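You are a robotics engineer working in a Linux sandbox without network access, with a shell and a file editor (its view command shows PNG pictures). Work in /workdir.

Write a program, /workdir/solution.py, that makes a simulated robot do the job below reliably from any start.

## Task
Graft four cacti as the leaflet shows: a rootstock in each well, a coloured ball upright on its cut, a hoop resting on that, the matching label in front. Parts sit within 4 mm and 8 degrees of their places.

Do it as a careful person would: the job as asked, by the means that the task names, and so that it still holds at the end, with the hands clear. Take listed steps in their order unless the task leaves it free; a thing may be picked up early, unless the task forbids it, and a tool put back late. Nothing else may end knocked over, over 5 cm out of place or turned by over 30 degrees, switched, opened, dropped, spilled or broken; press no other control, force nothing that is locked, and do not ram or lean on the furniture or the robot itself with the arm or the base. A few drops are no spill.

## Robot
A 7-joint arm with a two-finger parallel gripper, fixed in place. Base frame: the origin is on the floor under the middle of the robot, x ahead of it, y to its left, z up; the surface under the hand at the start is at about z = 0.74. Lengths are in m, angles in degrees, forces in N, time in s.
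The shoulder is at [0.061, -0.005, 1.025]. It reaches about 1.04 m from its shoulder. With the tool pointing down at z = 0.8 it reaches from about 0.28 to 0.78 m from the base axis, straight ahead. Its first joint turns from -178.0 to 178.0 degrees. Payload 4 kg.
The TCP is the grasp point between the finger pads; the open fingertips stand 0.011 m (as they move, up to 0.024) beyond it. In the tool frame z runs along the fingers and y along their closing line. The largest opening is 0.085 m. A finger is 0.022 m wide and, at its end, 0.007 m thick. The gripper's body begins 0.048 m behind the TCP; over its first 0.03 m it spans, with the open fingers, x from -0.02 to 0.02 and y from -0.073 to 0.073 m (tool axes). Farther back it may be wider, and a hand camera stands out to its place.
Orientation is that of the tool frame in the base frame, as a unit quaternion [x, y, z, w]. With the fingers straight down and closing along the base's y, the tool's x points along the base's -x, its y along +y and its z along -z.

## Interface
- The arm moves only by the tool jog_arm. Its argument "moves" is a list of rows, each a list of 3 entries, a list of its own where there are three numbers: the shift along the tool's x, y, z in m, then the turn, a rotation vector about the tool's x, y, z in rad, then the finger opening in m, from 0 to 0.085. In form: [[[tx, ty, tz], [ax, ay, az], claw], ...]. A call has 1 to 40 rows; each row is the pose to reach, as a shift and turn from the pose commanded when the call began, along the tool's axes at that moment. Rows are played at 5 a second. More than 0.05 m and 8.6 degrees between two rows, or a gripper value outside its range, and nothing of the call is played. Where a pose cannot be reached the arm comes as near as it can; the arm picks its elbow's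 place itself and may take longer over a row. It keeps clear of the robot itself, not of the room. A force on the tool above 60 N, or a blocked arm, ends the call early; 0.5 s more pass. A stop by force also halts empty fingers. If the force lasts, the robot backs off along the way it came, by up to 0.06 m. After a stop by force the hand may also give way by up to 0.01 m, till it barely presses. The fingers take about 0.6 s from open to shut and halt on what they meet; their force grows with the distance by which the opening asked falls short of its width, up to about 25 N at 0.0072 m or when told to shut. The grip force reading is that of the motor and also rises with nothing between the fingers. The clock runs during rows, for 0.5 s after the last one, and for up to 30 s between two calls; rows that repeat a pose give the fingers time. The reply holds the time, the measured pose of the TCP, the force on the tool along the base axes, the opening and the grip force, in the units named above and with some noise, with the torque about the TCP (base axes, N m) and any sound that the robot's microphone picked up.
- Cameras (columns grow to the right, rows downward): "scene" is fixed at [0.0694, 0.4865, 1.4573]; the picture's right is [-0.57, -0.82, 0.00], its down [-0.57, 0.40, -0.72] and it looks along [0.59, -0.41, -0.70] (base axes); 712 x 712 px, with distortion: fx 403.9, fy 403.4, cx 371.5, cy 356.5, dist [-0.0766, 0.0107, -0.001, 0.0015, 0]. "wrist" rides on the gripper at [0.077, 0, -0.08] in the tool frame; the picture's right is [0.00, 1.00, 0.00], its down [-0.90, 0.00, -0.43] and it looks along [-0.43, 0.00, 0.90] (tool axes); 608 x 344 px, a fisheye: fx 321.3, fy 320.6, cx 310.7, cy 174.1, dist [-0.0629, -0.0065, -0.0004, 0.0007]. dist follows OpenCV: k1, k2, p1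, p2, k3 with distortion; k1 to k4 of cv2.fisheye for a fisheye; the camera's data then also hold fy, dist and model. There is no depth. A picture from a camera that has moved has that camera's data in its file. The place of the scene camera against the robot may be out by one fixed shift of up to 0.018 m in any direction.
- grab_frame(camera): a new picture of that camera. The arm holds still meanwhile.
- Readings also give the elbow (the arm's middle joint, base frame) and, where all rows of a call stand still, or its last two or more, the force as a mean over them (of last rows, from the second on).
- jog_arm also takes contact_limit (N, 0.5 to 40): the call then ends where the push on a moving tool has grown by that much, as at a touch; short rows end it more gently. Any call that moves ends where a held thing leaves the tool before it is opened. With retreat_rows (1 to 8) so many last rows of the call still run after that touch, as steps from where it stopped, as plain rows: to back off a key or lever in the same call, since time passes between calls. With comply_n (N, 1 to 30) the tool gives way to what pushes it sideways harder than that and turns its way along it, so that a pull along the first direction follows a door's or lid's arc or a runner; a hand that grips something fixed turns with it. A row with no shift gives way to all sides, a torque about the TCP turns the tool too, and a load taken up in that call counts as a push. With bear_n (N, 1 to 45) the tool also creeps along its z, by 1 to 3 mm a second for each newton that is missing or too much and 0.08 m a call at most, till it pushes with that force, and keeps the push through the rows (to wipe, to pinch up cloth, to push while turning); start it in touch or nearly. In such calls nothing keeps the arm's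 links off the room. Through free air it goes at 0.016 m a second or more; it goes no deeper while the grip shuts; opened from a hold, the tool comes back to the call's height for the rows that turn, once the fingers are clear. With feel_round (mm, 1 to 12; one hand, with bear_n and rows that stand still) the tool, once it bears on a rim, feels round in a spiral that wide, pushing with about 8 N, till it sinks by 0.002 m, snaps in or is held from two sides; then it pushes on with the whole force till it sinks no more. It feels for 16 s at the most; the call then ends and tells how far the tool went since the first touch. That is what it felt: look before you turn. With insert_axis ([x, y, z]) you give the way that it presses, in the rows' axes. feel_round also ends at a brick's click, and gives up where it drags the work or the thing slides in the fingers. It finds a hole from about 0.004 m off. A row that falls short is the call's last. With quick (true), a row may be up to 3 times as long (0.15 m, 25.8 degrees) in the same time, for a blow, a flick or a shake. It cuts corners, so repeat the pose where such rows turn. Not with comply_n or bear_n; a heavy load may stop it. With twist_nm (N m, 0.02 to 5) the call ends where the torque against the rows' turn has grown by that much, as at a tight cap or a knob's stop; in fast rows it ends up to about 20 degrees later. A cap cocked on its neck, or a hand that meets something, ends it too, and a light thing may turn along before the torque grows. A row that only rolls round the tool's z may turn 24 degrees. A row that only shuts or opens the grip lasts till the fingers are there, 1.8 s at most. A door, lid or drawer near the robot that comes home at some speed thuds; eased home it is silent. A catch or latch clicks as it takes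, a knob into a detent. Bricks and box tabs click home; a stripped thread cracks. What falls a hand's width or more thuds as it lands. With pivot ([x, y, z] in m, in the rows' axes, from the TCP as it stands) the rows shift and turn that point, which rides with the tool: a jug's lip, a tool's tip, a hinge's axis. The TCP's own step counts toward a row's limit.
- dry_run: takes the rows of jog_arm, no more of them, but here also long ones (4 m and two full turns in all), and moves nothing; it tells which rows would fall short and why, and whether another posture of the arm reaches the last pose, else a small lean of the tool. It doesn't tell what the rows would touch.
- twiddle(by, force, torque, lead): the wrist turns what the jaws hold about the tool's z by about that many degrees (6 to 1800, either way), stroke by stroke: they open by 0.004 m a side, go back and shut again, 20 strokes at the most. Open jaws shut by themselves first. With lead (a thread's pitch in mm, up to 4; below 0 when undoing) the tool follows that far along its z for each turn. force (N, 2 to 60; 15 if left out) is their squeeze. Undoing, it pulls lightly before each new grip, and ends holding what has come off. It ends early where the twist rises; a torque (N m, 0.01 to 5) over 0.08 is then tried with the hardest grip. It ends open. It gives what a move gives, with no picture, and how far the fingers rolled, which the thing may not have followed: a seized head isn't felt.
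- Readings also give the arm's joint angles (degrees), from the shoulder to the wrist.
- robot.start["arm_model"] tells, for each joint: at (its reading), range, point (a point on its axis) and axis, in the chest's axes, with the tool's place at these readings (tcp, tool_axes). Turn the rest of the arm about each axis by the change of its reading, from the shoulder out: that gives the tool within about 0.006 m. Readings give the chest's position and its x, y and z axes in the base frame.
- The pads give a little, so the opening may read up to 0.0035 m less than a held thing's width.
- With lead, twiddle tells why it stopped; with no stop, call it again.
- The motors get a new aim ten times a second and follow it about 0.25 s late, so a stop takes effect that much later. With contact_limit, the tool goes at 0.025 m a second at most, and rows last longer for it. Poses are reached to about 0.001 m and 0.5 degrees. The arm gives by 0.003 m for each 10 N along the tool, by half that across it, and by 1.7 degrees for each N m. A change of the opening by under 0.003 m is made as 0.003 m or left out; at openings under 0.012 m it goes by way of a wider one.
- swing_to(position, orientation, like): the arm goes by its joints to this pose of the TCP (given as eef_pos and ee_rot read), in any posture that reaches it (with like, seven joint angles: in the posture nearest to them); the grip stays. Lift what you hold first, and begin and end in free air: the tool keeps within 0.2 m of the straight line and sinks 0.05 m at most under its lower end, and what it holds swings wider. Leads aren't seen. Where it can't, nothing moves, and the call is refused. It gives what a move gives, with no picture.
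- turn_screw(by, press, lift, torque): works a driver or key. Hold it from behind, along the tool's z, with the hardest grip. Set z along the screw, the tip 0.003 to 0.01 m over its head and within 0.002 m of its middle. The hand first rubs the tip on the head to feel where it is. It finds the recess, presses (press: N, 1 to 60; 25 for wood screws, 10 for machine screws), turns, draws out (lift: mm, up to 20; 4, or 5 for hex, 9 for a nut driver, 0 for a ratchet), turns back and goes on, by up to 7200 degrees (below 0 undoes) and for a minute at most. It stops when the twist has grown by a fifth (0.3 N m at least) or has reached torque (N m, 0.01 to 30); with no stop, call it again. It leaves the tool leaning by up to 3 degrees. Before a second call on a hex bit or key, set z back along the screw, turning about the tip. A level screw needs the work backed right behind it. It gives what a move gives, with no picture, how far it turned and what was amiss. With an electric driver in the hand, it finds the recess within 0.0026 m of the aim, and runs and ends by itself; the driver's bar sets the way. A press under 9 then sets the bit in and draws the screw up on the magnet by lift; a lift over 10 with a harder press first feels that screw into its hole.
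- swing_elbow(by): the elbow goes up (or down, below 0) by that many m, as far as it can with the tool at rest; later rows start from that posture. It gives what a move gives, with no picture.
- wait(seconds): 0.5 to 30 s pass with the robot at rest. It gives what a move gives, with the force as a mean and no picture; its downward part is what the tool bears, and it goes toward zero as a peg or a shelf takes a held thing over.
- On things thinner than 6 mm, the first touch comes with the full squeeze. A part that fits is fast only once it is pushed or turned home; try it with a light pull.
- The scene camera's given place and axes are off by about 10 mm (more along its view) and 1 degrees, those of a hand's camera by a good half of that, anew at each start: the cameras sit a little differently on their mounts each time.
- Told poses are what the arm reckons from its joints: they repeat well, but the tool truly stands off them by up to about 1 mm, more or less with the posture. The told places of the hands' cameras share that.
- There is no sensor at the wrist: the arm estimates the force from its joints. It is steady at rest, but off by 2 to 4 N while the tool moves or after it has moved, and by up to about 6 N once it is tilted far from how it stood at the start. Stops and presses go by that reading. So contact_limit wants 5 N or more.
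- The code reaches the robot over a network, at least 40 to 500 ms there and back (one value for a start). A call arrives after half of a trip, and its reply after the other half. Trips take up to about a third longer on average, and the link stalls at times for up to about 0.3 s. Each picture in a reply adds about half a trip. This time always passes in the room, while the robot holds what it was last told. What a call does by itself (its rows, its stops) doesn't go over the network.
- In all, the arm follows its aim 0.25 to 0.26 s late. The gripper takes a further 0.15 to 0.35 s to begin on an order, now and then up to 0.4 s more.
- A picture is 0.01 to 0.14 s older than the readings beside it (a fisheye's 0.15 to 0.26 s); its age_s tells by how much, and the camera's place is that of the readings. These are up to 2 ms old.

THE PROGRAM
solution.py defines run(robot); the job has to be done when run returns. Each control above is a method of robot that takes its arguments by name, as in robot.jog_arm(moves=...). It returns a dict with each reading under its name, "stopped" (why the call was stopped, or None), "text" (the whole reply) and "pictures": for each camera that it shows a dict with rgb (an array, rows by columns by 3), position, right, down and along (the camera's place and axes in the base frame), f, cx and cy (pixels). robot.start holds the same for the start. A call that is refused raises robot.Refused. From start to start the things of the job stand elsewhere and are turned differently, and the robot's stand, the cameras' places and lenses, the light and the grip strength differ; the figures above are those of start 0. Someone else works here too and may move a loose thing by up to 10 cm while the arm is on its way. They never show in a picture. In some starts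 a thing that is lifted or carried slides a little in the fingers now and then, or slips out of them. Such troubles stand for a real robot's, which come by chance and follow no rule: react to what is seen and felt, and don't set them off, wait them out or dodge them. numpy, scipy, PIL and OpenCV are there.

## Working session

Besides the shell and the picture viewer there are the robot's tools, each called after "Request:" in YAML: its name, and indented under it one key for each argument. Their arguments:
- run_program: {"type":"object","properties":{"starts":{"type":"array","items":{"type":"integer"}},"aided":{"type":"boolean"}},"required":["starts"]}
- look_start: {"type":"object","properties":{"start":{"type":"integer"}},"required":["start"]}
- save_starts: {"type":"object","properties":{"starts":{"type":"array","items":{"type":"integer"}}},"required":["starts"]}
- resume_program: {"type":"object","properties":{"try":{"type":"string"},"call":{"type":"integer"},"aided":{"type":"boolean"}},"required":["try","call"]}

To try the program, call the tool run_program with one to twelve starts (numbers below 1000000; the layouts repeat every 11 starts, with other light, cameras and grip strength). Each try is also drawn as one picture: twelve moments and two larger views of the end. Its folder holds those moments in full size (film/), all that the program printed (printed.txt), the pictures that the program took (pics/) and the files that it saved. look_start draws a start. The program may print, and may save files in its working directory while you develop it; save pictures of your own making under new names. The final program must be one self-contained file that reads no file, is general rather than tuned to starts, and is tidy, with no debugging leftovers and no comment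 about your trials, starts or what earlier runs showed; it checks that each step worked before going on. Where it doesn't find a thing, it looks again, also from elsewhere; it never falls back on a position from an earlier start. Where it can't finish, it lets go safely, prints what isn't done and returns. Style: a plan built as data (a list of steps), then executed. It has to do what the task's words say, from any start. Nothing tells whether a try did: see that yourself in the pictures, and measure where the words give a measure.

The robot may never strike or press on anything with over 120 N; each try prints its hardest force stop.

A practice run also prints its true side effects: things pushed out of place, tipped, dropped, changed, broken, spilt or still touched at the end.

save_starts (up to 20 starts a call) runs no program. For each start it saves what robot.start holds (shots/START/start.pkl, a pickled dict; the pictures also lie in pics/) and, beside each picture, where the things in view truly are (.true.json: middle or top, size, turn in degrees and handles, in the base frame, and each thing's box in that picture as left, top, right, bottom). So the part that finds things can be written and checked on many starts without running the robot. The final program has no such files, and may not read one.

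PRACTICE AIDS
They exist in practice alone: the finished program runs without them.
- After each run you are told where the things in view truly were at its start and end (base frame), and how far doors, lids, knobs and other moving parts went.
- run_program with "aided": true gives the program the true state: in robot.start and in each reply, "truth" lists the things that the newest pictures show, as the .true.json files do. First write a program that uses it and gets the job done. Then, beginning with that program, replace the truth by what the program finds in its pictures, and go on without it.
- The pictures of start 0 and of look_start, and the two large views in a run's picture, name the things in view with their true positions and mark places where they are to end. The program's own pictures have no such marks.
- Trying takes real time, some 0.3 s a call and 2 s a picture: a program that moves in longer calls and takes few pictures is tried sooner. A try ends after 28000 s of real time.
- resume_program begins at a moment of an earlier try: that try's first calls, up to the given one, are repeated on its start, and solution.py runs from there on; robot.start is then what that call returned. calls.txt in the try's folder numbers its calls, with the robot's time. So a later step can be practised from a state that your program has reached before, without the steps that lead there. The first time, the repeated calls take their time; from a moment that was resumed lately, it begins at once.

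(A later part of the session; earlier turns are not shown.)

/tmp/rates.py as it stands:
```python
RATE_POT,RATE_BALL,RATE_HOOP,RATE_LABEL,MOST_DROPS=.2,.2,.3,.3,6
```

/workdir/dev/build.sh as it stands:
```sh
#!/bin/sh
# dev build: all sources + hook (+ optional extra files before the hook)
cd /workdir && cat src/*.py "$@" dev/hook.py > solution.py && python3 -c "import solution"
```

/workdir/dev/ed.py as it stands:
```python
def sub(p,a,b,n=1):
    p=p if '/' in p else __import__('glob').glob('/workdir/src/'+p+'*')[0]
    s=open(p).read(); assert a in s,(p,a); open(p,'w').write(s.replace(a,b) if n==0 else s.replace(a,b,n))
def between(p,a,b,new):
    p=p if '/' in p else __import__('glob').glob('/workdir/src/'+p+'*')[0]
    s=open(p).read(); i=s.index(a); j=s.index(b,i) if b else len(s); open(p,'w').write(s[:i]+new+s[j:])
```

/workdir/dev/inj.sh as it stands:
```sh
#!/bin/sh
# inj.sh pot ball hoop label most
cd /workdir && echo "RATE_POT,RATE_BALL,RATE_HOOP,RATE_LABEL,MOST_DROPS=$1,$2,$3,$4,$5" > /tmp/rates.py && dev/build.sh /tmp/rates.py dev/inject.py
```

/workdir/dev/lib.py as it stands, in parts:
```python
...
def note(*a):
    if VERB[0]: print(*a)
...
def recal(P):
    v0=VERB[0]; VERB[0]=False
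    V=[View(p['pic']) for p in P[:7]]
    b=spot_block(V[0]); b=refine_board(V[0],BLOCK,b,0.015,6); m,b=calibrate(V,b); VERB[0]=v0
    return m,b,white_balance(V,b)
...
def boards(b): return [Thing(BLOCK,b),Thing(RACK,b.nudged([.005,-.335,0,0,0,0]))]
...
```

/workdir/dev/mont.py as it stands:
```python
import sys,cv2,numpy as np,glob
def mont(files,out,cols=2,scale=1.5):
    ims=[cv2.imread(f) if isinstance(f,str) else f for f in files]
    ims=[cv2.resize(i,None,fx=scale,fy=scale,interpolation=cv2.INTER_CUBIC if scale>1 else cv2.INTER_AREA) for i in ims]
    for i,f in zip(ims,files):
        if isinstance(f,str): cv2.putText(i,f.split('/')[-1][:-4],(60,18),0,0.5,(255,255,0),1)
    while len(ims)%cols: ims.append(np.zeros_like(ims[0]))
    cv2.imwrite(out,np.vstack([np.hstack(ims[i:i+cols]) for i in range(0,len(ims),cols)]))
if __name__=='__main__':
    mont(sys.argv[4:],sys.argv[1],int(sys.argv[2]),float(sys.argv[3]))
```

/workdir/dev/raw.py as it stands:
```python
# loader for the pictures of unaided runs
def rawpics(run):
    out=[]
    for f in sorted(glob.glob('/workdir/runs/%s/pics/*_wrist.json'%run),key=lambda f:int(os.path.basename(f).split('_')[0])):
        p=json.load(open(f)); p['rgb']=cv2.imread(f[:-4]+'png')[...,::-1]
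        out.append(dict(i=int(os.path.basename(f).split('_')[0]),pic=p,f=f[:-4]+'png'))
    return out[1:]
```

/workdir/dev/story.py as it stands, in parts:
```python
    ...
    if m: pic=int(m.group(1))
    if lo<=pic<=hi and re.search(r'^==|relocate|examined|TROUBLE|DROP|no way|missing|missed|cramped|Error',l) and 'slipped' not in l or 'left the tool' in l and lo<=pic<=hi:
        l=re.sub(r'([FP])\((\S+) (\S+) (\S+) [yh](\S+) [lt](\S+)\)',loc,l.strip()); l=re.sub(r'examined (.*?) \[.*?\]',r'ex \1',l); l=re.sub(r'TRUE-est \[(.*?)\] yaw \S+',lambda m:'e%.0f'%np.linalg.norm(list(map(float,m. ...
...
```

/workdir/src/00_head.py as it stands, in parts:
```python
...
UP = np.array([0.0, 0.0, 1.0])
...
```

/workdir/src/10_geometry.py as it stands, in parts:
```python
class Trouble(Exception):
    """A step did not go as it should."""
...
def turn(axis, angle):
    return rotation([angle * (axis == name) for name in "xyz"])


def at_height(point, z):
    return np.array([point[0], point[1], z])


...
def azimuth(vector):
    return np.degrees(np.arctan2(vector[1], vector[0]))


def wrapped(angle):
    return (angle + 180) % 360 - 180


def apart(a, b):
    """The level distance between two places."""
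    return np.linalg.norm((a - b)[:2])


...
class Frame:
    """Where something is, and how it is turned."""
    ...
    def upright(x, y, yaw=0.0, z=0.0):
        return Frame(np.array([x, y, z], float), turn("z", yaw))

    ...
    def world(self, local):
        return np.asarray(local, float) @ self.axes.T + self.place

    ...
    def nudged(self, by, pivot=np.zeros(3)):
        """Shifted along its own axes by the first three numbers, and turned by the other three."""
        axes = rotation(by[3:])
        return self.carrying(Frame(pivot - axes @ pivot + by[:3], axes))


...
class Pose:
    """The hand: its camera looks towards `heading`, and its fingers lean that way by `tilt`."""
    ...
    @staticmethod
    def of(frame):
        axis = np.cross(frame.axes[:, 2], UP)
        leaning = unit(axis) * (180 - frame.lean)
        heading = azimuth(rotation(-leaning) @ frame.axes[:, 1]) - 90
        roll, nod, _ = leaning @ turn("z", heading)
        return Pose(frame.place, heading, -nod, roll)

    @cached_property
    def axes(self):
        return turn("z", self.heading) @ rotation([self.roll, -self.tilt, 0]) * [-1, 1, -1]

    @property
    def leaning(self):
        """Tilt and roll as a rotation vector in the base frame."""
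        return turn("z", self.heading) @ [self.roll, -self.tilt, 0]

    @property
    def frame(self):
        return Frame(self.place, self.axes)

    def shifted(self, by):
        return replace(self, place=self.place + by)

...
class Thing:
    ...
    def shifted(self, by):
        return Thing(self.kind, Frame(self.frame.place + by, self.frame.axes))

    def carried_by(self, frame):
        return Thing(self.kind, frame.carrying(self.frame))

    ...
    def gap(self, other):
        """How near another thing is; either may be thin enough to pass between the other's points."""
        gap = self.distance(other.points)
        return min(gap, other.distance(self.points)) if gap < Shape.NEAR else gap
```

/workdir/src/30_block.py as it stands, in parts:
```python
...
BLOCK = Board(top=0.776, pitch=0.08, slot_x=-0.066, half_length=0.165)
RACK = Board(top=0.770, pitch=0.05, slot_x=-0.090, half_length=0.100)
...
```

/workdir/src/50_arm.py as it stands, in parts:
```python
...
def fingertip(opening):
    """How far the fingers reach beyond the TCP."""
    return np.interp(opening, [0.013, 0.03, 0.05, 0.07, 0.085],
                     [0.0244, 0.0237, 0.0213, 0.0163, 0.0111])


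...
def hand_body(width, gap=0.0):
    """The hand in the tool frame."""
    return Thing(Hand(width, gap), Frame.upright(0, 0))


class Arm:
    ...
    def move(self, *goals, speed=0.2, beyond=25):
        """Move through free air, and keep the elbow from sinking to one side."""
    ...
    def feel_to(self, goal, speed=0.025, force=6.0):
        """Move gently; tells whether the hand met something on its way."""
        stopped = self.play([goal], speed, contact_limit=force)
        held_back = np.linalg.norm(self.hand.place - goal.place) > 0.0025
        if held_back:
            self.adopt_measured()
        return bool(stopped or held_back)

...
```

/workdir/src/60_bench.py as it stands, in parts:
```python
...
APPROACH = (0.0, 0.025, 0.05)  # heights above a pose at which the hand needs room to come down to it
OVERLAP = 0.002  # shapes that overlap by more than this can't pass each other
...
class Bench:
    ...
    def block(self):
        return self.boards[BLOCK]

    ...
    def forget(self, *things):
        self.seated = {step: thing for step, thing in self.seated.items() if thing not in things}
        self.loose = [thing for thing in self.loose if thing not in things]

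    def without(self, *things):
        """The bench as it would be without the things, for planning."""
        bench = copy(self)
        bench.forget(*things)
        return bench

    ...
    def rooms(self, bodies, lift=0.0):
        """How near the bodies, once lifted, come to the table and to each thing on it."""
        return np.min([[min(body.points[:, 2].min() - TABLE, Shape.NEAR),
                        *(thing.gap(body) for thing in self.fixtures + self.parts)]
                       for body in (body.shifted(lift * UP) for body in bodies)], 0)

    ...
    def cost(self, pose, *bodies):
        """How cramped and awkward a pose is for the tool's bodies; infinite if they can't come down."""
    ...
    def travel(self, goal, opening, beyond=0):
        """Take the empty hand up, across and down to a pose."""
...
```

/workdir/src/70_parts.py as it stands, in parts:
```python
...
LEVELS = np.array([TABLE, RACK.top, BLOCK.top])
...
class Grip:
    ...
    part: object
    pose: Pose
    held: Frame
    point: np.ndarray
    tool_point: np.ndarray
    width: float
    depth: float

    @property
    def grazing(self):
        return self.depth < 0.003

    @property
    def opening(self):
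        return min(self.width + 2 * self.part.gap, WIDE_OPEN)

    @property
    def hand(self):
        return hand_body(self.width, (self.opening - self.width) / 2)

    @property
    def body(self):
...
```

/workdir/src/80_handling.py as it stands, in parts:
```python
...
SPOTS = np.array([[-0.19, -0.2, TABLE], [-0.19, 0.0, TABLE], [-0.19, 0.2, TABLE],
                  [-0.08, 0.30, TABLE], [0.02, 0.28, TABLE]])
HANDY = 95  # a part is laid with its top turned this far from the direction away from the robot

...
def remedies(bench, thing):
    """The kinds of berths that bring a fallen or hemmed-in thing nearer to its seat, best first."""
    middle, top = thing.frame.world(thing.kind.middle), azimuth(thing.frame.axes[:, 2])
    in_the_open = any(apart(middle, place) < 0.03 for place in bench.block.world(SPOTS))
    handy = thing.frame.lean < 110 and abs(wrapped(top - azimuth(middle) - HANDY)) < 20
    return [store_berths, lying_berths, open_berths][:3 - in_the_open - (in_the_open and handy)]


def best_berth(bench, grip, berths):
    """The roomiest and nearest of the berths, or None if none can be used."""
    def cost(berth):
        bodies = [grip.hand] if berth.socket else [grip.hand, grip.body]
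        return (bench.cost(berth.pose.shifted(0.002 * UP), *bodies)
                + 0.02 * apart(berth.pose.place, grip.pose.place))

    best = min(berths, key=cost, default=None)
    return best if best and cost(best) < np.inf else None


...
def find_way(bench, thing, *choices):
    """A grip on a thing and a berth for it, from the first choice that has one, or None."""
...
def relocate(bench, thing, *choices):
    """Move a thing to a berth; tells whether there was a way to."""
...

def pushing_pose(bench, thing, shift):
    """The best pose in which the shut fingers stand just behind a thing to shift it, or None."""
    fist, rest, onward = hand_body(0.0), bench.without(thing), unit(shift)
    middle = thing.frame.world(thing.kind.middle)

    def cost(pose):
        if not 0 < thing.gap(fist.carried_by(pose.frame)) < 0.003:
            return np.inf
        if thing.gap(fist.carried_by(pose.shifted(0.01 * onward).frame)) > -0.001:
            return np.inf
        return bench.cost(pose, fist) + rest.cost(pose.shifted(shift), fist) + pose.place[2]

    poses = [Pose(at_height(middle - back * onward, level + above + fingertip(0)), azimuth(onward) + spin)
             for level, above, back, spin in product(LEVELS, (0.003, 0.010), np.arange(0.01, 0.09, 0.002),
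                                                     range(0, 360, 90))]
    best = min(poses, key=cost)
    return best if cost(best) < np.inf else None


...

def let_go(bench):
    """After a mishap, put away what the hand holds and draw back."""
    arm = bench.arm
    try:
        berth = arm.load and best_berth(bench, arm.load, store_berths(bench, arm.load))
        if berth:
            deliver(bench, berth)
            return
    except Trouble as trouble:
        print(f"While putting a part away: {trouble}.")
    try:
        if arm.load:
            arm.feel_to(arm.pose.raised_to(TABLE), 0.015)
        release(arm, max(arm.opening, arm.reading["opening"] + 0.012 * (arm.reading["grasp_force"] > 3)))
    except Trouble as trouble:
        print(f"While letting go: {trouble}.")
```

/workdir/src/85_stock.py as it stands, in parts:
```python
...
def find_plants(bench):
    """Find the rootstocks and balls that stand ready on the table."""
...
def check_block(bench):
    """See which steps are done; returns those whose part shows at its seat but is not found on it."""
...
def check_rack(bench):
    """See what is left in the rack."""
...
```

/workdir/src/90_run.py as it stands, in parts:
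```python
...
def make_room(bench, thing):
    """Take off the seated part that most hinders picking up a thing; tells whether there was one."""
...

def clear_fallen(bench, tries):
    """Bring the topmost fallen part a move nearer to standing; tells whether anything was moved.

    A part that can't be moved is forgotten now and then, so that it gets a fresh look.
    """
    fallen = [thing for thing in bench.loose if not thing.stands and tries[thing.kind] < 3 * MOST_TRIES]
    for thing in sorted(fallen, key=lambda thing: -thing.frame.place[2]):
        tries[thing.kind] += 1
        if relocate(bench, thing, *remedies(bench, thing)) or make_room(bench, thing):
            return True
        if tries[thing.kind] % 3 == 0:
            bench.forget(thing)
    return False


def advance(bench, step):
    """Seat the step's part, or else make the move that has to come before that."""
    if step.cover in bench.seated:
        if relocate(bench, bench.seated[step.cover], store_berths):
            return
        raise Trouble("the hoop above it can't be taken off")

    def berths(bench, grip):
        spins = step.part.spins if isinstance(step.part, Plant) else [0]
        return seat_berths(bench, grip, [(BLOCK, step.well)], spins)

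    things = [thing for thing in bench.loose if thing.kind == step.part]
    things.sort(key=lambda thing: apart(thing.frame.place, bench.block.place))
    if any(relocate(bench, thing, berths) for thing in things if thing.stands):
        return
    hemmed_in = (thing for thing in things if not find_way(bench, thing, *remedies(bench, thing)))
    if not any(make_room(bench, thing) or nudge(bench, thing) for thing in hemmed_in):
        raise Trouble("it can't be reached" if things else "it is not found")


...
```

Request:
resume_program:
  try: "031_start3012"
  call: 38
  aided: true

```text
start 3012: the program ran to its end; ended at 1757 s after 693 calls; force stops 0; side effects: none; picture: runs/035_start3012/film.png
truly, at the start (base frame, m): potted rootstock middle [0.765, 0.01, 0.785], turned -131.0 degrees; red cactus ball middle [0.626, 0.108, 0.753], turned -100.0 degrees; grafting hoop middle [0.542, -0.381, 0.812], turned -10.0 degrees; red plant label middle [0.445, -0.412, 0.782], turned -100.0 degrees; potted rootstock middle [0.646, 0.195, 0.785], turned -80.0 degrees; yellow cactus ball middle [0.549, 0.118, 0.753], turned 4.0 degrees; grafting hoop middle [0.533, -0.43, 0.812], turned -10.0 degrees; yellow plant label middle [0.427, -0.51, 0.782], turned -100.0 degrees; potted rootstock middle [0.725, 0.107, 0.785], turned 52.0 degrees; pink cactus ball middle [0.695, 0.331, 0.753], turned -103.0 degrees; grafting hoop middle [0.524, -0.479, 0.812], turned -10.0 degrees; pink plant label middle [0.454, -0.363, 0.782], turned -100.0 degrees; potted rootstock middle [0.854, 0.117, 0.785], turned 62.0 degrees; orange cactus ball middle [0.448, 0.108, 0.753], turned -133.0 degrees; grafting hoop middle [0.515, -0.528, 0.812], turned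 -10.0 degrees; orange plant label middle [0.436, -0.461, 0.782], turned -100.0 degrees
truly, at the end (base frame, m): potted rootstock middle [0.68, -0.137, 0.764], turned 1.0 degrees; red cactus ball middle [0.626, 0.108, 0.753], turned -100.0 degrees; grafting hoop middle [0.592, -0.083, 0.818], turned -11.0 degrees; red plant label middle [0.445, -0.412, 0.782], turned -100.0 degrees; potted rootstock middle [0.577, -0.161, 0.795], turned -121.0 degrees; yellow cactus ball middle [0.592, -0.083, 0.853], turned -21.0 degrees; grafting hoop middle [0.578, -0.161, 0.818], turned -10.0 degrees; yellow plant label middle [0.526, -0.071, 0.788], turned -100.0 degrees; potted rootstock middle [0.563, -0.239, 0.795], turned 12.0 degrees; pink cactus ball middle [0.577, -0.162, 0.853], turned -176.0 degrees; grafting hoop middle [0.563, -0.241, 0.818], turned -10.0 degrees; pink plant label middle [0.512, -0.15, 0.788], turned -100.0 degrees; potted rootstock middle [0.592, -0.082, 0.795], turned 7.0 degrees; orange cactus ball middle [0.563, -0.241, 0.853], turned -173.0 degrees; grafting hoop middle [0.515, -0.528, 0.812], turned -10.0 degrees; orange plant label middle [0.499, -0.228, 0.788], turned -100.0 degrees
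Trouble with the rootstock at well 1: it is not found.
Trouble with the rootstock at well 1: it is not found.
Trouble with the pink ball at well 3: it slipped out of the fingers.
Not done: the rootstock at well 1, the red ball at well 1, the hoop at well 1, the red label at well 1.
```

```bash
cd /workdir && sed -i 's/relocate|examined|TROUBLE/relocate|nudge|untilted|examined|TROUBLE/' dev/story.py; python3 dev/story.py 035_start3012 0 420; grep -n -A12 nudge runs/035_start3012/out.txt | head -30 | cut -c1-170
```

```text
; missing rootstock []; ex rootstock F(80 2 24 -176° 85°) e1 tilt 84
66 == rootstock at well 4; no way rootstock F(80 2 24 -176° 85°) 0; no way rootstock F(80 2 24 -176° 85°) 0; > rootstock F(96 250 45 10° 0°) P(96 250 50 110° 0°) 0.05 berths P(-0 -120 60 70° -0°) (3,)
88 == rootstock at well 3; no way rootstock F(80 2 24 -176° 85°) 0; no way rootstock F(80 2 24 -176° 85°) 0; > rootstock F(4 322 45 10° 0°) P(4 322 50 120° 0°) 0.05 berths P(-0 -40 60 80° -0°) (2,)
110 == rootstock at well 2; no way rootstock F(80 2 24 -176° 85°) 0; no way rootstock F(80 2 24 -176° 85°) 0; > rootstock F(223 283 45 10° 0°) P(220 283 53 -180° -20°) 0.05 berths P(-2 42 63 125° -20°) (1,); missing rootstock []; ex rootstock F(80 2 24 -177° 85°) e1 tilt 84
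148 == rootstock at well 1; no way rootstock F(80 2 24 -177° 85°) 0; no way rootstock F(80 2 24 -177° 85°) 0; no way rootstock F(80 2 24 -177° 85°) 0; no way rootstock F(80 2 24 -177° 85°) 0; > rootstock F(102 2 24 -177° 85°) P(102 -2 35 95° 20°) 0.05 store P(-188 10 50 76° -65°) (); nudge rootstock F(80 2 24 -177° 85°) P(56 2 70 90° 0°) [ 0.022 -0.004  0.   ]; missing rootstock []; ex rootstock F(81 2 23 -177° 85°) e2 tilt 84
177 == rootstock at well 1; no way rootstock F(81 2 23 -177° 85°) 0; no way rootstock F(81 2 23 -177° 85°) 0; no way rootstock F(81 2 23 -177° 85°) 0; no way rootstock F(81 2 23 -177° 85°) 0; > rootstock F(102 2 23 -177° 85°) P(103 -2 34 95° 20°) 0.05 store P(-188 11 50 77° -65°) (); nudge rootstock F(81 2 23 -177° 85°) P(58 2 70 90° 0°) [ 0.022 -0.004  0.   ]; missing rootstock []; ex rootstock F(81 2 24 -173° 84°) e2 tilt 84
208 == rootstock at well 1; no way rootstock F(81 2 24 -173° 84°) 0; no way rootstock F(81 2 24 -173° 84°) 0; !it is not found; missing rootstock []; ex rootstock F(81 2 23 -162° 86°) e2 tilt 84
235 == rootstock at well 1; no way rootstock F(81 2 23 -162° 86°) 0; no way rootstock F(81 2 23 -162° 86°) 0; no way rootstock F(81 2 23 -162° 86°) 0; no way rootstock F(81 2 23 -162° 86°) 0; > rootstock F(103 2 23 -162° 86°) P(103 -2 34 96° 20°) 0.05 store P(-188 11 50 77° -66°) (); nudge rootstock F(81 2 23 -162° 86°) P(59 2 70 90° 0°) [ 0.022 -0.004  0.   ]; missing rootstock []; ex rootstock F(81 2 24 -173° 85°) e1 tilt 84
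266 == rootstock at well 1; no way rootstock F(81 2 24 -173° 85°) 0; no way rootstock F(81 2 24 -173° 85°) 0; no way rootstock F(81 2 24 -173° 85°) 0; no way rootstock F(81 2 24 -173° 85°) 0; > rootstock F(103 2 24 -173° 85°) P(103 -2 35 95° 20°) 0.05 store P(-186 10 50 67° -65°) (); nudge rootstock F(81 2 24 -173° 85°) P(57 2 70 90° 0°) [ 0.022 -0.004  0.   ]; missing rootstock []; ex rootstock F(83 1 23 17° 86°) e1 tilt 84
297 == rootstock at well 1; no way rootstock F(83 1 23 17° 86°) 0; no way rootstock F(83 1 23 17° 86°) 0; !it is not found; missing rootstock []; ex rootstock F(83 1 23 -174° 86°) e1 tilt 84
323 == rootstock at well 1; no way rootstock F(83 1 23 -174° 86°) 0; no way rootstock F(83 1 23 -174° 86°) 0; no way rootstock F(83 1 23 -174° 86°) 0; no way rootstock F(83 1 23 -174° 86°) 0; > rootstock F(105 1 23 -174° 86°) P(106 -3 34 97° 20°) 0.05 store P(-186 10 50 67° -66°) (); nudge rootstock F(83 1 23 -174° 86°) P(61 1 70 90° 0°) [ 0.022 -0.004  0.   ]; missing rootstock []; ex rootstock F(84 1 23 -173° 86°) e1 tilt 84
352 == rootstock at well 1; no way rootstock F(84 1 23 -173° 86°) 0; no way rootstock F(84 1 23 -173° 86°) 0; no way rootstock F(84 1 23 -173° 86°) 0; no way rootstock F(84 1 23 -173° 86°) 0; > rootstock F(106 1 23 -173° 86°) P(106 -3 34 97° 20°) 0.05 store P(16 290 50 116° -66°) (); nudge rootstock F(84 1 23 -173° 86°) P(54 1 64 90° 0°) [ 0.022 -0.004  0.   ]; missing rootstock []; ex rootstock F(97 2 23 -166° 87°) e2 tilt 84
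382 == yellow ball at well 2; no way rootstock F(97 2 23 -166° 87°) 0; no way rootstock F(97 2 23 -166° 87°) 0; > yellow ball F(-77 230 11 10° 0°) P(-77 230 26 110° 0°) 0.03 berths P(0 40 126 85° -0°) (1,); missing rootstock []; ex rootstock F(97 2 23 -173° 88°) e2 tilt 84
419 == pink ball at well 3; no way rootstock F(97 2 23 -173° 88°) 0; no way rootstock F(97 2 23 -173° 88°) 0; > pink ball F(28 466 11 10° 0°) P(25 467 27 150° -10°) 0.03 berths P(-0 -37 127 95° -10°) (2,)
133:  nudge rootstock F(0.6640 -0.1329 0.7641 y173.0 l84.8) P(0.6404 -0.1287 0.8104 h79.8 t0.0) [ 0.022 -0.004  0.   ]
134-  [pic 156]
135-  [pic 158]
136-   fit rootstock 2 F(0.5924 -0.0818 0.7942 y-10.2 l0.0) 0.6875 moved [ 0.331 -0.134 -0.823] TRUE-est [-0.4 -0.2  0.8] yaw 7.0 tilt 0
137-   fit rootstock 2 F(0.5784 -0.1611 0.7936 y-10.2 l0.0) 0.7481 moved [ 0.552 -0.693 -1.425] TRUE-est [-1.4  0.1  1.4] yaw -121.0 tilt 0
138-   fit rootstock 2 F(0.5645 -0.2396 0.7938 y-10.2 l0.0) 0.68 moved [ 0.924 -0.469 -1.188] TRUE-est [-1.5  0.6  1.2] yaw 12.0 tilt 0
139-  [pic 160]
140-  !! missing rootstock []
141-  [pic 162]
142-  [pic 165]
143-  [pic 169]
144-  [pic 172]
145-  [pic 175]
--
156:  nudge rootstock F(0.6645 -0.1333 0.7633 y173.2 l85.4) P(0.6428 -0.1294 0.8104 h79.8 t0.0) [ 0.022 -0.004  0.   ]
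157-  [pic 185]
158-  [pic 188]
159-   fit rootstock 2 F(0.5919 -0.0816 0.7945 y-10.2 l0.0) 0.6977 moved [-0.141  0.079 -0.528] TRUE-est [ 0.1 -0.4  0.5] yaw 7.0 tilt 0
160-   fit rootstock 2 F(0.5781 -0.1609 0.7935 y-10.2 l0.0) 0.7328 moved [ 0.279 -0.45  -1.466] TRUE-est [-1.1 -0.1  1.5] yaw -121.0 tilt 0
161-   fit rootstock 2 F(0.5643 -0.2392 0.7938 y-10.2 l0.0) 0.688 moved [ 0.662 -0.047 -1.196] TRUE-est [-1.3  0.2  1.2] yaw 12.0 tilt 0
162-  [pic 190]
163-  !! missing rootstock []
164-  [pic 192]
165-  [pic 195]
166-  [pic 199]
167-  [pic 203]
168-  [pic 206]
--
199:  nudge rootstock F(0.6650 -0.1331 0.7632 y-172.0 l86.1) P(0.6433 -0.1292 0.8104 h79.8 t0.0) [ 0.022 -0.004  0.   ]
200-  [pic 243]
```

```bash
cd /workdir && grep -E '^(149|15[0-4]|35[3-8]) ' runs/035_start3012/moves.txt | cut -c1-220
```

```text
149 jog_arm 425.6 [0.6412, -0.1285, 0.8596] [-7.1, 48.0, 11.1, 68.4, -9.2, 64.3, -81.7] [-0.4, -2.0, -0.2] 0.0 17.0  
150 jog_arm 428.8 [0.6399, -0.1286, 0.8103] [-7.2, 51.3, 10.8, 71.5, -10.0, 58.0, -81.0] [0.6, -1.2, -0.9] 0.0 17.4  
151 jog_arm 433.6 [0.6629, -0.1325, 0.8124] [-7.5, 54.0, 11.0, 64.9, -10.2, 61.7, -81.5] [-1.2, -1.1, 1.8] 0.0 16.7  
152 jog_arm 434.9 [0.6582, -0.1317, 0.812] [-7.4, 53.4, 11.0, 66.4, -10.2, 60.8, -81.4] [-0.8, -1.1, 3.0] 0.0 16.4  
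153 jog_arm 437.1 [0.6572, -0.1317, 0.9396] [-7.3, 46.3, 12.3, 56.4, -9.1, 78.0, -82.1] [1.0, -0.7, -0.7] 0.0 16.9  
154 jog_arm 441.2 [0.5385, -0.0417, 0.95] [27.5, 18.4, 39.5, 112.3, -19.8, 32.8, -167.1] [-0.7, -1.0, -0.4] 0.0853 0.0  
353 jog_arm 921.0 [0.6386, -0.1293, 0.8542] [0.7, 49.6, 27.7, 70.0, -23.1, 65.6, -72.2] [-1.1, -0.8, 0.0] 0.0 17.0  
354 jog_arm 924.2 [0.6383, -0.1291, 0.8039] [0.6, 53.4, 26.6, 72.2, -24.3, 60.0, -71.4] [1.1, -1.3, 0.3] 0.0 16.8  
355 jog_arm 929.0 [0.6592, -0.1331, 0.8045] [-0.3, 55.9, 26.7, 66.2, -24.3, 63.3, -72.7] [-3.0, -1.1, -0.1] 0.0 17.7  
356 jog_arm 930.4 [0.6555, -0.1329, 0.8047] [-0.2, 55.4, 26.6, 67.3, -24.3, 62.7, -72.4] [-0.7, -1.7, -2.0] 0.0 16.8  
357 jog_arm 932.5 [0.6555, -0.1325, 0.9398] [-0.4, 47.6, 28.7, 56.9, -20.9, 80.0, -75.7] [-1.0, -0.5, -1.2] 0.0 17.0  
358 jog_arm 936.7 [0.5384, -0.0409, 0.9495] [38.8, 21.8, 56.0, 113.4, -33.4, 35.2, -154.1] [-0.5, -2.9, -0.6] 0.0853 0.1  
```

```bash
cd /workdir && export OMP_NUM_THREADS=1; cat > /tmp/e2.py <<'E'
exec(open('/workdir/dev/ed.py').read())
between('80','def pushing_pose','def let_go','''def pushing_poses(thing, onward):
    """Poses in which the shut fingers stand low behind a thing, ready to push it onward."""
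    for tip, spin in product(LEVELS + 0.003, range(0, 360, 90)):
        if tip < thing.points[:, 2].max() - 0.007:
            pose = Pose(at_height(thing.middle, tip + fingertip(0)), azimuth(onward) + spin)
            nearing = (pose.shifted(-back * onward) for back in np.arange(0.1, 0, -0.001))
            touch = next((pose for pose in nearing if thing.gap(hand_body(0).carried_by(pose.frame)) < 0), None)
            if touch:
                yield touch.shifted(-RUN_UP * onward)


def nudge(bench, thing):
    """Ease a thing that no grip fits on to where one does; tells whether there was a way to."""
    arm, rest, fist = bench.arm, bench.without(thing), hand_body(0)
    for length, direction in product((0.024, 0.045), bench.block.yaw + np.arange(0, 360, 45)):
        onward = turn("z", direction)[:, 0]
        moved, stroke = thing.shifted(length * onward), (RUN_UP + length) * onward
        if rest.rooms([moved], 2 * OVERLAP).min() < -OVERLAP:
            continue
        pose = cheapest(list(pushing_poses(thing, onward)),
                        lambda pose: bench.cost(pose, fist) + rest.cost(pose.shifted(stroke), fist))
        if pose and find_way(rest, moved, *remedies(bench, moved)):
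            note('  nudge', thing.kind, thing.frame, pose, length * onward)  # DEV
            bench.forget(thing)
            bench.travel(pose.shifted(APPROACH[-1] * UP), 0.0)
            if arm.feel_to(pose):
                raise Trouble("something is in the fingers' way")
            arm.feel_to(pose.shifted(stroke), 0.006)
            arm.move(arm.pose.shifted(-RUN_UP * onward), speed=0.02)
            return True
    return False


''')
sub('80','''HANDY = 95''','''RUN_UP = 0.003  # fingers that are to push a thing come down this far behind it
HANDY = 95''')
sub('80','''    middle, top = thing.frame.world(thing.kind.middle), azimuth(thing.frame.axes[:, 2])
    in_the_open = any(apart(middle, place) < 0.03 for place in bench.block.world(SPOTS))
    handy = thing.frame.lean < 110 and abs(wrapped(top - azimuth(middle) - HANDY)) < 20
''','''    top = azimuth(thing.frame.axes[:, 2]) - azimuth(thing.middle)
    in_the_open = any(apart(thing.middle, place) < 0.03 for place in bench.block.world(SPOTS))
    handy = thing.frame.lean < 110 and abs(wrapped(top - HANDY)) < 20
''')
sub('80','''def best_berth(''','''def cheapest(choices, cost):
    """The choice that costs least, or None if all cost infinitely much."""
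    best = min(choices, key=cost, default=None)
    return best if best and cost(best) < np.inf else None


def best_berth(''')
sub('80','''    best = min(berths, key=cost, default=None)
    return best if best and cost(best) < np.inf else None
''','''    return cheapest(berths, cost)
''')
sub('80','cheapest(list(pushing_poses(thing, onward)),','cheapest(pushing_poses(thing, onward),')
sub('10','''    @cached_property
    def points(self):''','''    @property
    def middle(self):
        return self.frame.world(self.kind.middle)

    @cached_property
    def points(self):''')
sub('60','''    def without(self, *things):
        """The bench as it would be without the things, for planning."""
        bench = copy(self)
        bench.forget(*things)
''','''    def without(self, *things, instead=()):
        """The bench as it would be without the things, and with others instead."""
        bench = copy(self)
        bench.forget(*things)
        bench.loose += instead
''')
sub('80','find_way(rest, moved,','find_way(bench.without(thing, instead=[moved]), moved,')
sub('90','''        if relocate(bench, thing, *remedies(bench, thing)) or make_room(bench, thing):
''','''        if relocate(bench, thing, *remedies(bench, thing)) or free(bench, thing):
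''')
sub('90','make_room(bench, thing) or nudge(bench, thing) for','free(bench, thing) for')
sub('90','''def clear_fallen(''','''def free(bench, thing):
    """Make a hemmed-in thing easier to pick up; tells whether there was a way to."""
    return make_room(bench, thing) or nudge(bench, thing)


def clear_fallen(''')
E
python3 /tmp/e2.py; timeout 570 python3 dev/rollplan.py 50 pot | cut -c1-200; dev/build.sh
```

```text
pot
  Counter({'s': 19, 'Ns': 11, 'ls': 6, 'us': 6, 'Nls': 6, 'X': 1, 'lNs': 1})
  6s
  X #3 L4 done3 (-0.075 0.202) z0.740 lean84 top-158
```

Request:
resume_program:
  try: "031_start3012"
  call: 38
  aided: true

```text
start 3012: the program ran to its end; ended at 1781 s after 703 calls; force stops 0; side effects: none; picture: runs/036_start3012/film.png
truly, at the start (base frame, m): potted rootstock middle [0.765, 0.01, 0.785], turned -131.0 degrees; red cactus ball middle [0.626, 0.108, 0.753], turned -100.0 degrees; grafting hoop middle [0.542, -0.381, 0.812], turned -10.0 degrees; red plant label middle [0.445, -0.412, 0.782], turned -100.0 degrees; potted rootstock middle [0.646, 0.195, 0.785], turned -80.0 degrees; yellow cactus ball middle [0.549, 0.118, 0.753], turned 4.0 degrees; grafting hoop middle [0.533, -0.43, 0.812], turned -10.0 degrees; yellow plant label middle [0.427, -0.51, 0.782], turned -100.0 degrees; potted rootstock middle [0.725, 0.107, 0.785], turned 52.0 degrees; pink cactus ball middle [0.695, 0.331, 0.753], turned -103.0 degrees; grafting hoop middle [0.524, -0.479, 0.812], turned -10.0 degrees; pink plant label middle [0.454, -0.363, 0.782], turned -100.0 degrees; potted rootstock middle [0.854, 0.117, 0.785], turned 62.0 degrees; orange cactus ball middle [0.448, 0.108, 0.753], turned -133.0 degrees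; grafting hoop middle [0.515, -0.528, 0.812], turned -10.0 degrees; orange plant label middle [0.436, -0.461, 0.782], turned -100.0 degrees
truly, at the end (base frame, m): potted rootstock middle [0.563, -0.24, 0.795], turned -47.0 degrees; red cactus ball middle [0.606, -0.005, 0.853], turned -126.0 degrees; grafting hoop middle [0.606, -0.004, 0.818], turned -10.0 degrees; red plant label middle [0.541, 0.007, 0.788], turned -100.0 degrees; potted rootstock middle [0.592, -0.081, 0.795], turned -106.0 degrees; yellow cactus ball middle [0.592, -0.083, 0.853], turned -5.0 degrees; grafting hoop middle [0.592, -0.083, 0.818], turned -10.0 degrees; yellow plant label middle [0.527, -0.071, 0.788], turned -100.0 degrees; potted rootstock middle [0.577, -0.161, 0.795], turned 27.0 degrees; pink cactus ball middle [0.578, -0.161, 0.853], turned -158.0 degrees; grafting hoop middle [0.577, -0.161, 0.818], turned -10.0 degrees; pink plant label middle [0.512, -0.149, 0.788], turned -101.0 degrees; potted rootstock middle [0.606, -0.004, 0.795], turned 22.0 degrees; orange cactus ball middle [0.562, -0.24, 0.853], turned -145.0 degrees; grafting hoop middle [0.563, -0.24, 0.818], turned -11.0 degrees; orange plant label middle [0.499, -0.229, 0.788], turned -100.0 degrees
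Trouble with the orange ball at well 4: it slipped out of the fingers.
Trouble with the yellow label at well 2: it slipped out of the fingers.
Trouble with the pink label at well 3: it slipped out of the fingers.
All four cacti are grafted.
```

```bash
cd /workdir && python3 dev/story.py 036_start3012 | cut -c1-420; python3 dev/judge.py 036
```

```text
; missing rootstock []; ex rootstock F(80 3 24 -174° 84°) e1 tilt 84
66 == rootstock at well 4; no way rootstock F(80 3 24 -174° 84°) 0; no way rootstock F(80 3 24 -174° 84°) 0; > rootstock F(104 3 24 -174° 84°) P(104 -2 35 95° 25°) 0.05 store P(-188 10 51 78° -60°) (); nudge rootstock F(80 3 24 -174° 84°) P(50 3 63 90° 0°) [ 0.024 -0.004  0.   ]; missing rootstock []; ex rootstock F(99 4 24 -168° 86°) e1 tilt 84
95 == rootstock at well 4; > rootstock F(99 4 24 -168° 86°) P(101 -2 33 101° 35°) 0.05 store P(-183 5 52 36° -51°) (); missing rootstock []; ex rootstock F(-195 -3 44 18° 0°) e2 tilt 0
126 == rootstock at well 4; > rootstock F(-195 -3 45 18° 0°) P(-195 -3 50 90° 0°) 0.05 berths P(0 -120 60 73° -0°) (3,)
148 == rootstock at well 3; > rootstock F(95 251 45 10° 0°) P(95 251 50 110° 0°) 0.05 berths P(0 -40 60 85° -0°) (2,)
170 == rootstock at well 2; > rootstock F(3 322 45 10° 0°) P(3 322 50 120° 0°) 0.05 berths P(-0 40 60 95° -0°) (1,)
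192 == rootstock at well 1; > rootstock F(222 284 45 10° 0°) P(219 284 53 -180° -20°) 0.05 berths P(-2 122 63 140° -20°) (0,)
214 == red ball at well 1; > red ball F(-1 234 11 10° 0°) P(-1 234 26 120° 0°) 0.03 berths P(-0 120 126 95° -0°) (0,)
236 == yellow ball at well 2; > yellow ball F(-79 230 11 10° 0°) P(-79 230 26 100° 0°) 0.03 berths P(-0 40 126 90° -0°) (1,)
257 == pink ball at well 3; > pink ball F(27 466 11 10° 0°) P(24 467 27 150° -10°) 0.03 berths P(-0 -37 127 95° -10°) (2,)
280 == orange ball at well 4; > orange ball F(-176 201 11 10° 0°) P(-176 201 26 120° 0°) 0.03 berths P(0 -120 126 80° -0°) (3,); LEFT; missing orange ball []; ex orange ball F(-147 -149 16 -33° 132°) e2 tilt 129
327 == orange ball at well 4; > orange ball F(-147 -149 16 -33° 132°) P(-149 -158 31 79° 30°) 0.03 lying P(-192 -206 33 -113° -14°) (); missing orange ball []; ex orange ball F(-187 -201 16 159° 91°) e2 tilt 89
377 == orange ball at well 4; > orange ball F(-187 -201 16 159° 91°) P(-182 -189 29 68° -45°) 0.03 store P(-188 -187 24 -96° 46°) (); missing orange ball []; ex orange ball F(-190 -203 12 75° 0°) e2 tilt 0
425 == orange ball at well 4; > orange ball F(-190 -203 11 75° 0°) P(-190 -203 26 60° 0°) 0.03 berths P(0 -120 126 75° -0°) (3,)
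447 == hoop at well 1; > hoop F(5 -261 134 0° 0°) P(-21 -261 141 0° 10°) 0.016 berths P(-27 120 147 0° 10°) (0,); miss
483 == hoop at well 2; > hoop F(5 -311 134 0° 0°) P(-21 -311 141 0° 10°) 0.016 berths P(-27 40 147 0° 10°) (1,)
506 == hoop at well 3; > hoop F(6 -360 134 0° 0°) P(-21 -360 141 0° 10°) 0.016 berths P(-27 -40 147 0° 10°) (2,)
529 == hoop at well 4; > hoop F(6 -410 134 0° 0°) P(-21 -410 141 0° 10°) 0.016 berths P(-26 -120 147 0° 10°) (3,)
551 == red label at well 1; > red label F(-85 -310 62 0° 0°) P(-85 -290 77 -90° 19°) 0.002 berths P(-66 140 83 -90° 19°) (0,)
575 == yellow label at well 2; > yellow label F(-85 -410 62 0° 0°) P(-85 -390 77 -90° 19°) 0.002 berths P(-66 60 83 -90° 19°) (1,); LEFT; missing yellow label []; ex yellow label F(-145 -72 52 -0° 0°) e1 tilt 0
613 == yellow label at well 2; > yellow label F(-145 -72 52 -0° 0°) P(-145 -52 67 -90° 19°) 0.002 berths P(-66 60 83 -90° 19°) (1,)
636 == pink label at well 3; > pink label F(-85 -260 62 0° 0°) P(-85 -240 77 -90° 19°) 0.002 berths P(-66 -20 83 -90° 19°) (2,); LEFT
655 == pink label at well 3; > pink label F(-85 -260 62 0° 0°) P(-85 -240 77 -90° 19°) 0.002 berths P(-66 -20 83 -90° 19°) (2,)
679 == orange label at well 4; > orange label F(-85 -360 62 0° 0°) P(-85 -340 77 -90° 19°) 0.002 berths P(-66 -100 83 -90° 19°) (3,)
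036_start3012 | OK  | root 1.1mm 0° | actus 2.0mm 0° | hoop 1.3mm 0° | plant 2.0mm 4°
```

```bash
cd /workdir && cat > dev/resume.py <<'E'
# ---- development: begin in the middle of a job
def find_rack(bench):
    bench.boards[RACK] = bench.block.nudged([0.005, -0.335, 0, 0, 0, 0])
    check_rack(bench)
    check_block(bench)
CALIBRATION_LOOKS = [(x, y, max(z, 0.95), h, t) for x, y, z, h, t in CALIBRATION_LOOKS]
E
dev/build.sh dev/resume.py
```

```text
(no output)
```

Request:
resume_program:
  try: "031_start3014"
  call: 253
  aided: true

```text
start 3014: the program ran to its end; ended at 676 s after 53 calls; force stops 0; side effects: none; picture: runs/037_start3014/film.png
truly, at the start (base frame, m): potted rootstock middle [0.776, -0.052, 0.785], turned -69.0 degrees; red cactus ball middle [0.553, 0.107, 0.753], turned -122.0 degrees; grafting hoop middle [0.553, -0.415, 0.812], turned -13.0 degrees; red plant label middle [0.455, -0.442, 0.782], turned -103.0 degrees; potted rootstock middle [0.714, 0.206, 0.785], turned -80.0 degrees; yellow cactus ball middle [0.619, 0.06, 0.753], turned -114.0 degrees; grafting hoop middle [0.542, -0.464, 0.812], turned -13.0 degrees; yellow plant label middle [0.432, -0.539, 0.782], turned -103.0 degrees; potted rootstock middle [0.782, 0.088, 0.785], turned -95.0 degrees; pink cactus ball middle [0.577, 0.167, 0.753], turned -79.0 degrees; grafting hoop middle [0.53, -0.513, 0.812], turned -13.0 degrees; pink plant label middle [0.466, -0.393, 0.782], turned -103.0 degrees; potted rootstock middle [0.842, 0.152, 0.785], turned -110.0 degrees; orange cactus ball middle [0.538, 0.05, 0.753], turned -127.0 degrees; grafting hoop middle [0.519, -0.561, 0.812], turned -13.0 degrees; orange plant label middle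 [0.443, -0.49, 0.782], turned -103.0 degrees
truly, at the end (base frame, m): potted rootstock middle [0.58, -0.278, 0.795], turned -100.0 degrees; red cactus ball middle [0.635, -0.043, 0.853], turned -135.0 degrees; grafting hoop middle [0.635, -0.042, 0.818], turned -13.0 degrees; red plant label middle [0.453, -0.441, 0.782], turned -103.0 degrees; potted rootstock middle [0.617, -0.119, 0.795], turned -109.0 degrees; yellow cactus ball middle [0.617, -0.12, 0.853], turned -102.0 degrees; grafting hoop middle [0.617, -0.12, 0.818], turned -13.0 degrees; yellow plant label middle [0.432, -0.539, 0.782], turned -103.0 degrees; potted rootstock middle [0.599, -0.197, 0.795], turned -95.0 degrees; pink cactus ball middle [0.592, -0.155, 0.789], turned 150.0 degrees; grafting hoop middle [0.616, -0.252, 0.844], turned 156.0 degrees; pink plant label middle [0.466, -0.393, 0.782], turned -103.0 degrees; potted rootstock middle [0.635, -0.042, 0.795], turned -168.0 degrees; orange cactus ball middle [0.577, -0.282, 0.853], turned -174.0 degrees; grafting hoop middle [0.519, -0.561, 0.812], turned -13.0 degrees; orange plant label middle [0.442, -0.49, 0.782], turned -103.0 degrees
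Trouble with looking round: the block is not found.
Trouble with looking round: the block is not found.
Trouble with looking round: the block is not found.
Can't go on: the block and the rack are not found.
Not done: the rootstock at well 4, the rootstock at well 3, the rootstock at well 2, the rootstock at well 1, the red ball at well 1, the yellow ball at well 2, the pink ball at well 3, the orange ball at well 4, the hoop at well 1, the hoop at well 2, the hoop at well 3, the hoop at well 4, the red label at well 1, the yellow label at well 2, the pink label at well 3, the orange label at well 4.
```

```bash
cd /workdir && cat > dev/resume.py <<'E'
# python3 dev/resume.py run : dev build that begins in the middle of that run
exec(open('/workdir/dev/lib.py').read()); exec(open('/workdir/dev/raw.py').read())
P=rawpics(sys.argv[1])
try: m,b,bal=recal(P)
except Exception: m,b,bal=recal(P[1:])
open('/tmp/resume.py','w').write('''
def survey(bench):
    bench.mount, bench.balance, bench.boards[BLOCK] = np.array(%r), np.array(%r), Frame.upright(*%r)
    bench.boards[RACK] = bench.block.nudged([0.005, -0.335, 0, 0, 0, 0])
    check_rack(bench)
    check_block(bench)
    if %d: find_plants(bench)
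'''%(m.tolist(),bal.tolist(),[*b.place[:2].tolist(),float(b.yaw)],len(sys.argv)>2))
os.system('/workdir/dev/build.sh /tmp/resume.py')
E
export OMP_NUM_THREADS=1; python3 dev/resume.py 031_start3014
```

```text
(no output)
```

Request:
resume_program:
  try: "031_start3014"
  call: 253
  aided: true

```text
start 3014: the program ran to its end; ended at 1794 s after 493 calls; force stops 0; side effects: none; picture: runs/038_start3014/film.png
truly, at the start (base frame, m): potted rootstock middle [0.776, -0.052, 0.785], turned -69.0 degrees; red cactus ball middle [0.553, 0.107, 0.753], turned -122.0 degrees; grafting hoop middle [0.553, -0.415, 0.812], turned -13.0 degrees; red plant label middle [0.455, -0.442, 0.782], turned -103.0 degrees; potted rootstock middle [0.714, 0.206, 0.785], turned -80.0 degrees; yellow cactus ball middle [0.619, 0.06, 0.753], turned -114.0 degrees; grafting hoop middle [0.542, -0.464, 0.812], turned -13.0 degrees; yellow plant label middle [0.432, -0.539, 0.782], turned -103.0 degrees; potted rootstock middle [0.782, 0.088, 0.785], turned -95.0 degrees; pink cactus ball middle [0.577, 0.167, 0.753], turned -79.0 degrees; grafting hoop middle [0.53, -0.513, 0.812], turned -13.0 degrees; pink plant label middle [0.466, -0.393, 0.782], turned -103.0 degrees; potted rootstock middle [0.842, 0.152, 0.785], turned -110.0 degrees; orange cactus ball middle [0.538, 0.05, 0.753], turned -127.0 degrees; grafting hoop middle [0.519, -0.561, 0.812], turned -13.0 degrees; orange plant label middle [0.443, -0.49, 0.782], turned -103.0 degrees
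truly, at the end (base frame, m): potted rootstock middle [0.58, -0.278, 0.795], turned -100.0 degrees; red cactus ball middle [0.635, -0.043, 0.853], turned -135.0 degrees; grafting hoop middle [0.635, -0.042, 0.818], turned -13.0 degrees; red plant label middle [0.571, -0.027, 0.788], turned -103.0 degrees; potted rootstock middle [0.617, -0.119, 0.795], turned -109.0 degrees; yellow cactus ball middle [0.617, -0.12, 0.853], turned -102.0 degrees; grafting hoop middle [0.617, -0.12, 0.818], turned -13.0 degrees; yellow plant label middle [0.554, -0.105, 0.788], turned -103.0 degrees; potted rootstock middle [0.599, -0.197, 0.795], turned -95.0 degrees; pink cactus ball middle [0.598, -0.198, 0.853], turned -178.0 degrees; grafting hoop middle [0.599, -0.198, 0.818], turned -13.0 degrees; pink plant label middle [0.534, -0.183, 0.788], turned -103.0 degrees; potted rootstock middle [0.635, -0.042, 0.795], turned -168.0 degrees; orange cactus ball middle [0.581, -0.275, 0.853], turned -163.0 degrees; grafting hoop middle [0.581, -0.275, 0.818], turned -13.0 degrees; orange plant label middle [0.516, -0.261, 0.788], turned -103.0 degrees
All four cacti are grafted.
```

```bash
cd /workdir && sed -i "s/^    check_rack(bench)\$/    note('calib', 0, bench.block); check_rack(bench)/" dev/resume.py; sed -i '1i calib 0 F(0.6077 -0.1585 0.0000 y-13.2 l0.0)' runs/038_start3014/out.txt; python3 dev/story.py 038_start3014 | cut -c1-420; cat dev/judge.py
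```

```text
; missing hoop ['orange ball at well 4']; ex hoop F(29 -90 43 -11° 179°) e2 tilt 180; missing pink ball ['orange ball at well 4']; ex pink ball F(-14 0 51 166° 177°) e3 tilt 180; missing orange ball ['orange ball at well 4']; ex orange ball F(-2 -127 112 154° 1°) e1 tilt 0
87 == orange ball at well 4; > pink ball F(-14 0 51 166° 177°) P(-14 -1 69 -93° -5°) 0.03 open P(-190 -2 33 -93° -5°) (); missing pink ball ['orange ball at well 4']; ex pink ball F(-190 -1 13 119° 178°) e2 tilt 180
138 == orange ball at well 4; > hoop F(29 -90 43 -11° 179°) P(70 -89 122 72° -40°) 0.004 lying P(-161 -230 28 69° 50°) (); missing hoop ['orange ball at well 4']; ex hoop F(-90 -170 9 -24° 112°) e1 tilt 113
178 == orange ball at well 4; > pink ball F(-190 -1 13 119° 178°) P(-188 14 23 82° -55°) 0.03 lying P(-189 -14 29 93° 39°) (); missing pink ball ['orange ball at well 4']; ex pink ball F(-190 -3 15 -179° 89°) e1 tilt 89
225 == orange ball at well 4; > pink ball F(-190 -3 15 -179° 89°) P(-190 10 28 91° -45°) 0.03 store P(-190 -13 24 92° 44°) (); missing pink ball ['orange ball at well 4']; ex pink ball F(-190 1 12 -76° 1°) e1 tilt 0
273 == pink ball at well 3; > hoop F(-90 -170 9 -24° 112°) P(-152 -213 53 -114° 45°) 0.004 store P(43 -343 57 91° -67°) (2,); untilted; miss; miss
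310 == pink ball at well 3; > pink ball F(-190 1 11 -76° 0°) P(-190 1 26 83° 0°) 0.03 berths P(-0 -40 126 85° -0°) (2,)
331 == orange ball at well 4; > orange ball F(-2 -127 112 -26° 0°) P(-3 -130 128 63° 10°) 0.03 berths P(-1 -123 127 74° 10°) (3,)
352 == hoop at well 3; > hoop F(5 -360 134 0° 0°) P(-21 -360 141 0° 10°) 0.016 berths P(-27 -40 147 0° 10°) (2,)
375 == hoop at well 4; > hoop F(5 -410 134 0° 0°) P(-21 -410 141 0° 10°) 0.016 berths P(-26 -120 147 0° 10°) (3,)
396 == red label at well 1; > red label F(-84 -310 62 0° 0°) P(-84 -290 77 -90° 19°) 0.002 berths P(-66 140 83 -90° 19°) (0,)
420 == yellow label at well 2; > yellow label F(-84 -410 62 0° 0°) P(-84 -390 77 -90° 19°) 0.002 berths P(-66 60 83 -90° 19°) (1,)
444 == pink label at well 3; > pink label F(-84 -260 62 0° 0°) P(-84 -240 77 -90° 19°) 0.002 berths P(-66 -20 83 -90° 19°) (2,)
469 == orange label at well 4; > orange label F(-84 -360 62 0° 0°) P(-84 -340 77 -90° 19°) 0.002 berths P(-66 -100 83 -90° 19°) (3,)
import sys,glob,pickle,re,numpy as np
for d in sorted(sum([glob.glob('/workdir/runs/'+a+('' if 'start' in a else '_*')) for a in sys.argv[1:]],[])):
    T=[]
    with open(d+'/log.pkl','rb') as f:
        try:
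            while True:
                n,kw,r=pickle.load(f)
                if r.get('truth'): T.append(r['truth'])
        except EOFError: pass
    m=re.search(r'calib .* F\((\S+) (\S+) \S+ y(\S+)',open(d+'/out.txt').read()); x,y,a=map(float,m.groups()); c,s=np.cos(np.radians(a)),np.sin(np.radians(a))
    things=[t for tt in T[-3:] for t in tt]; out=[]; ok=True
    for name,px,z in (('root',0,.795),('%s cactus',0,.853),('hoop',0,.818),('%s plant',-.066,.788)):
        es=[];ts=[]
        for w,col in enumerate(('red','yellow','pink','orange')):
            py=.12-.08*w; g=np.array([x+c*px-s*py,y+s*px+c*py,z]); nm=name%col if '%' in name else name
            t=min([t for t in things if nm in t['name']] or [dict(centre=[0,0,0],tilt=0)],key=lambda t:np.linalg.norm(t['centre']-g)); es.append(np.linalg.norm(t['centre']-g)*1000); ts.append(t['tilt'])
        out.append('%s %.1fmm %d°'%(name[-5:],max(es),max(ts))); ok&=max(es)<4 and max(ts)<8
    print(d.split('/')[-1],'OK ' if ok else 'BAD',*out,sep=' | ')
```

```bash
cd /workdir && cp -r src bak/src7 && dev/inj.sh .35 .2 .3 .35 6
```

```text
(no output)
```

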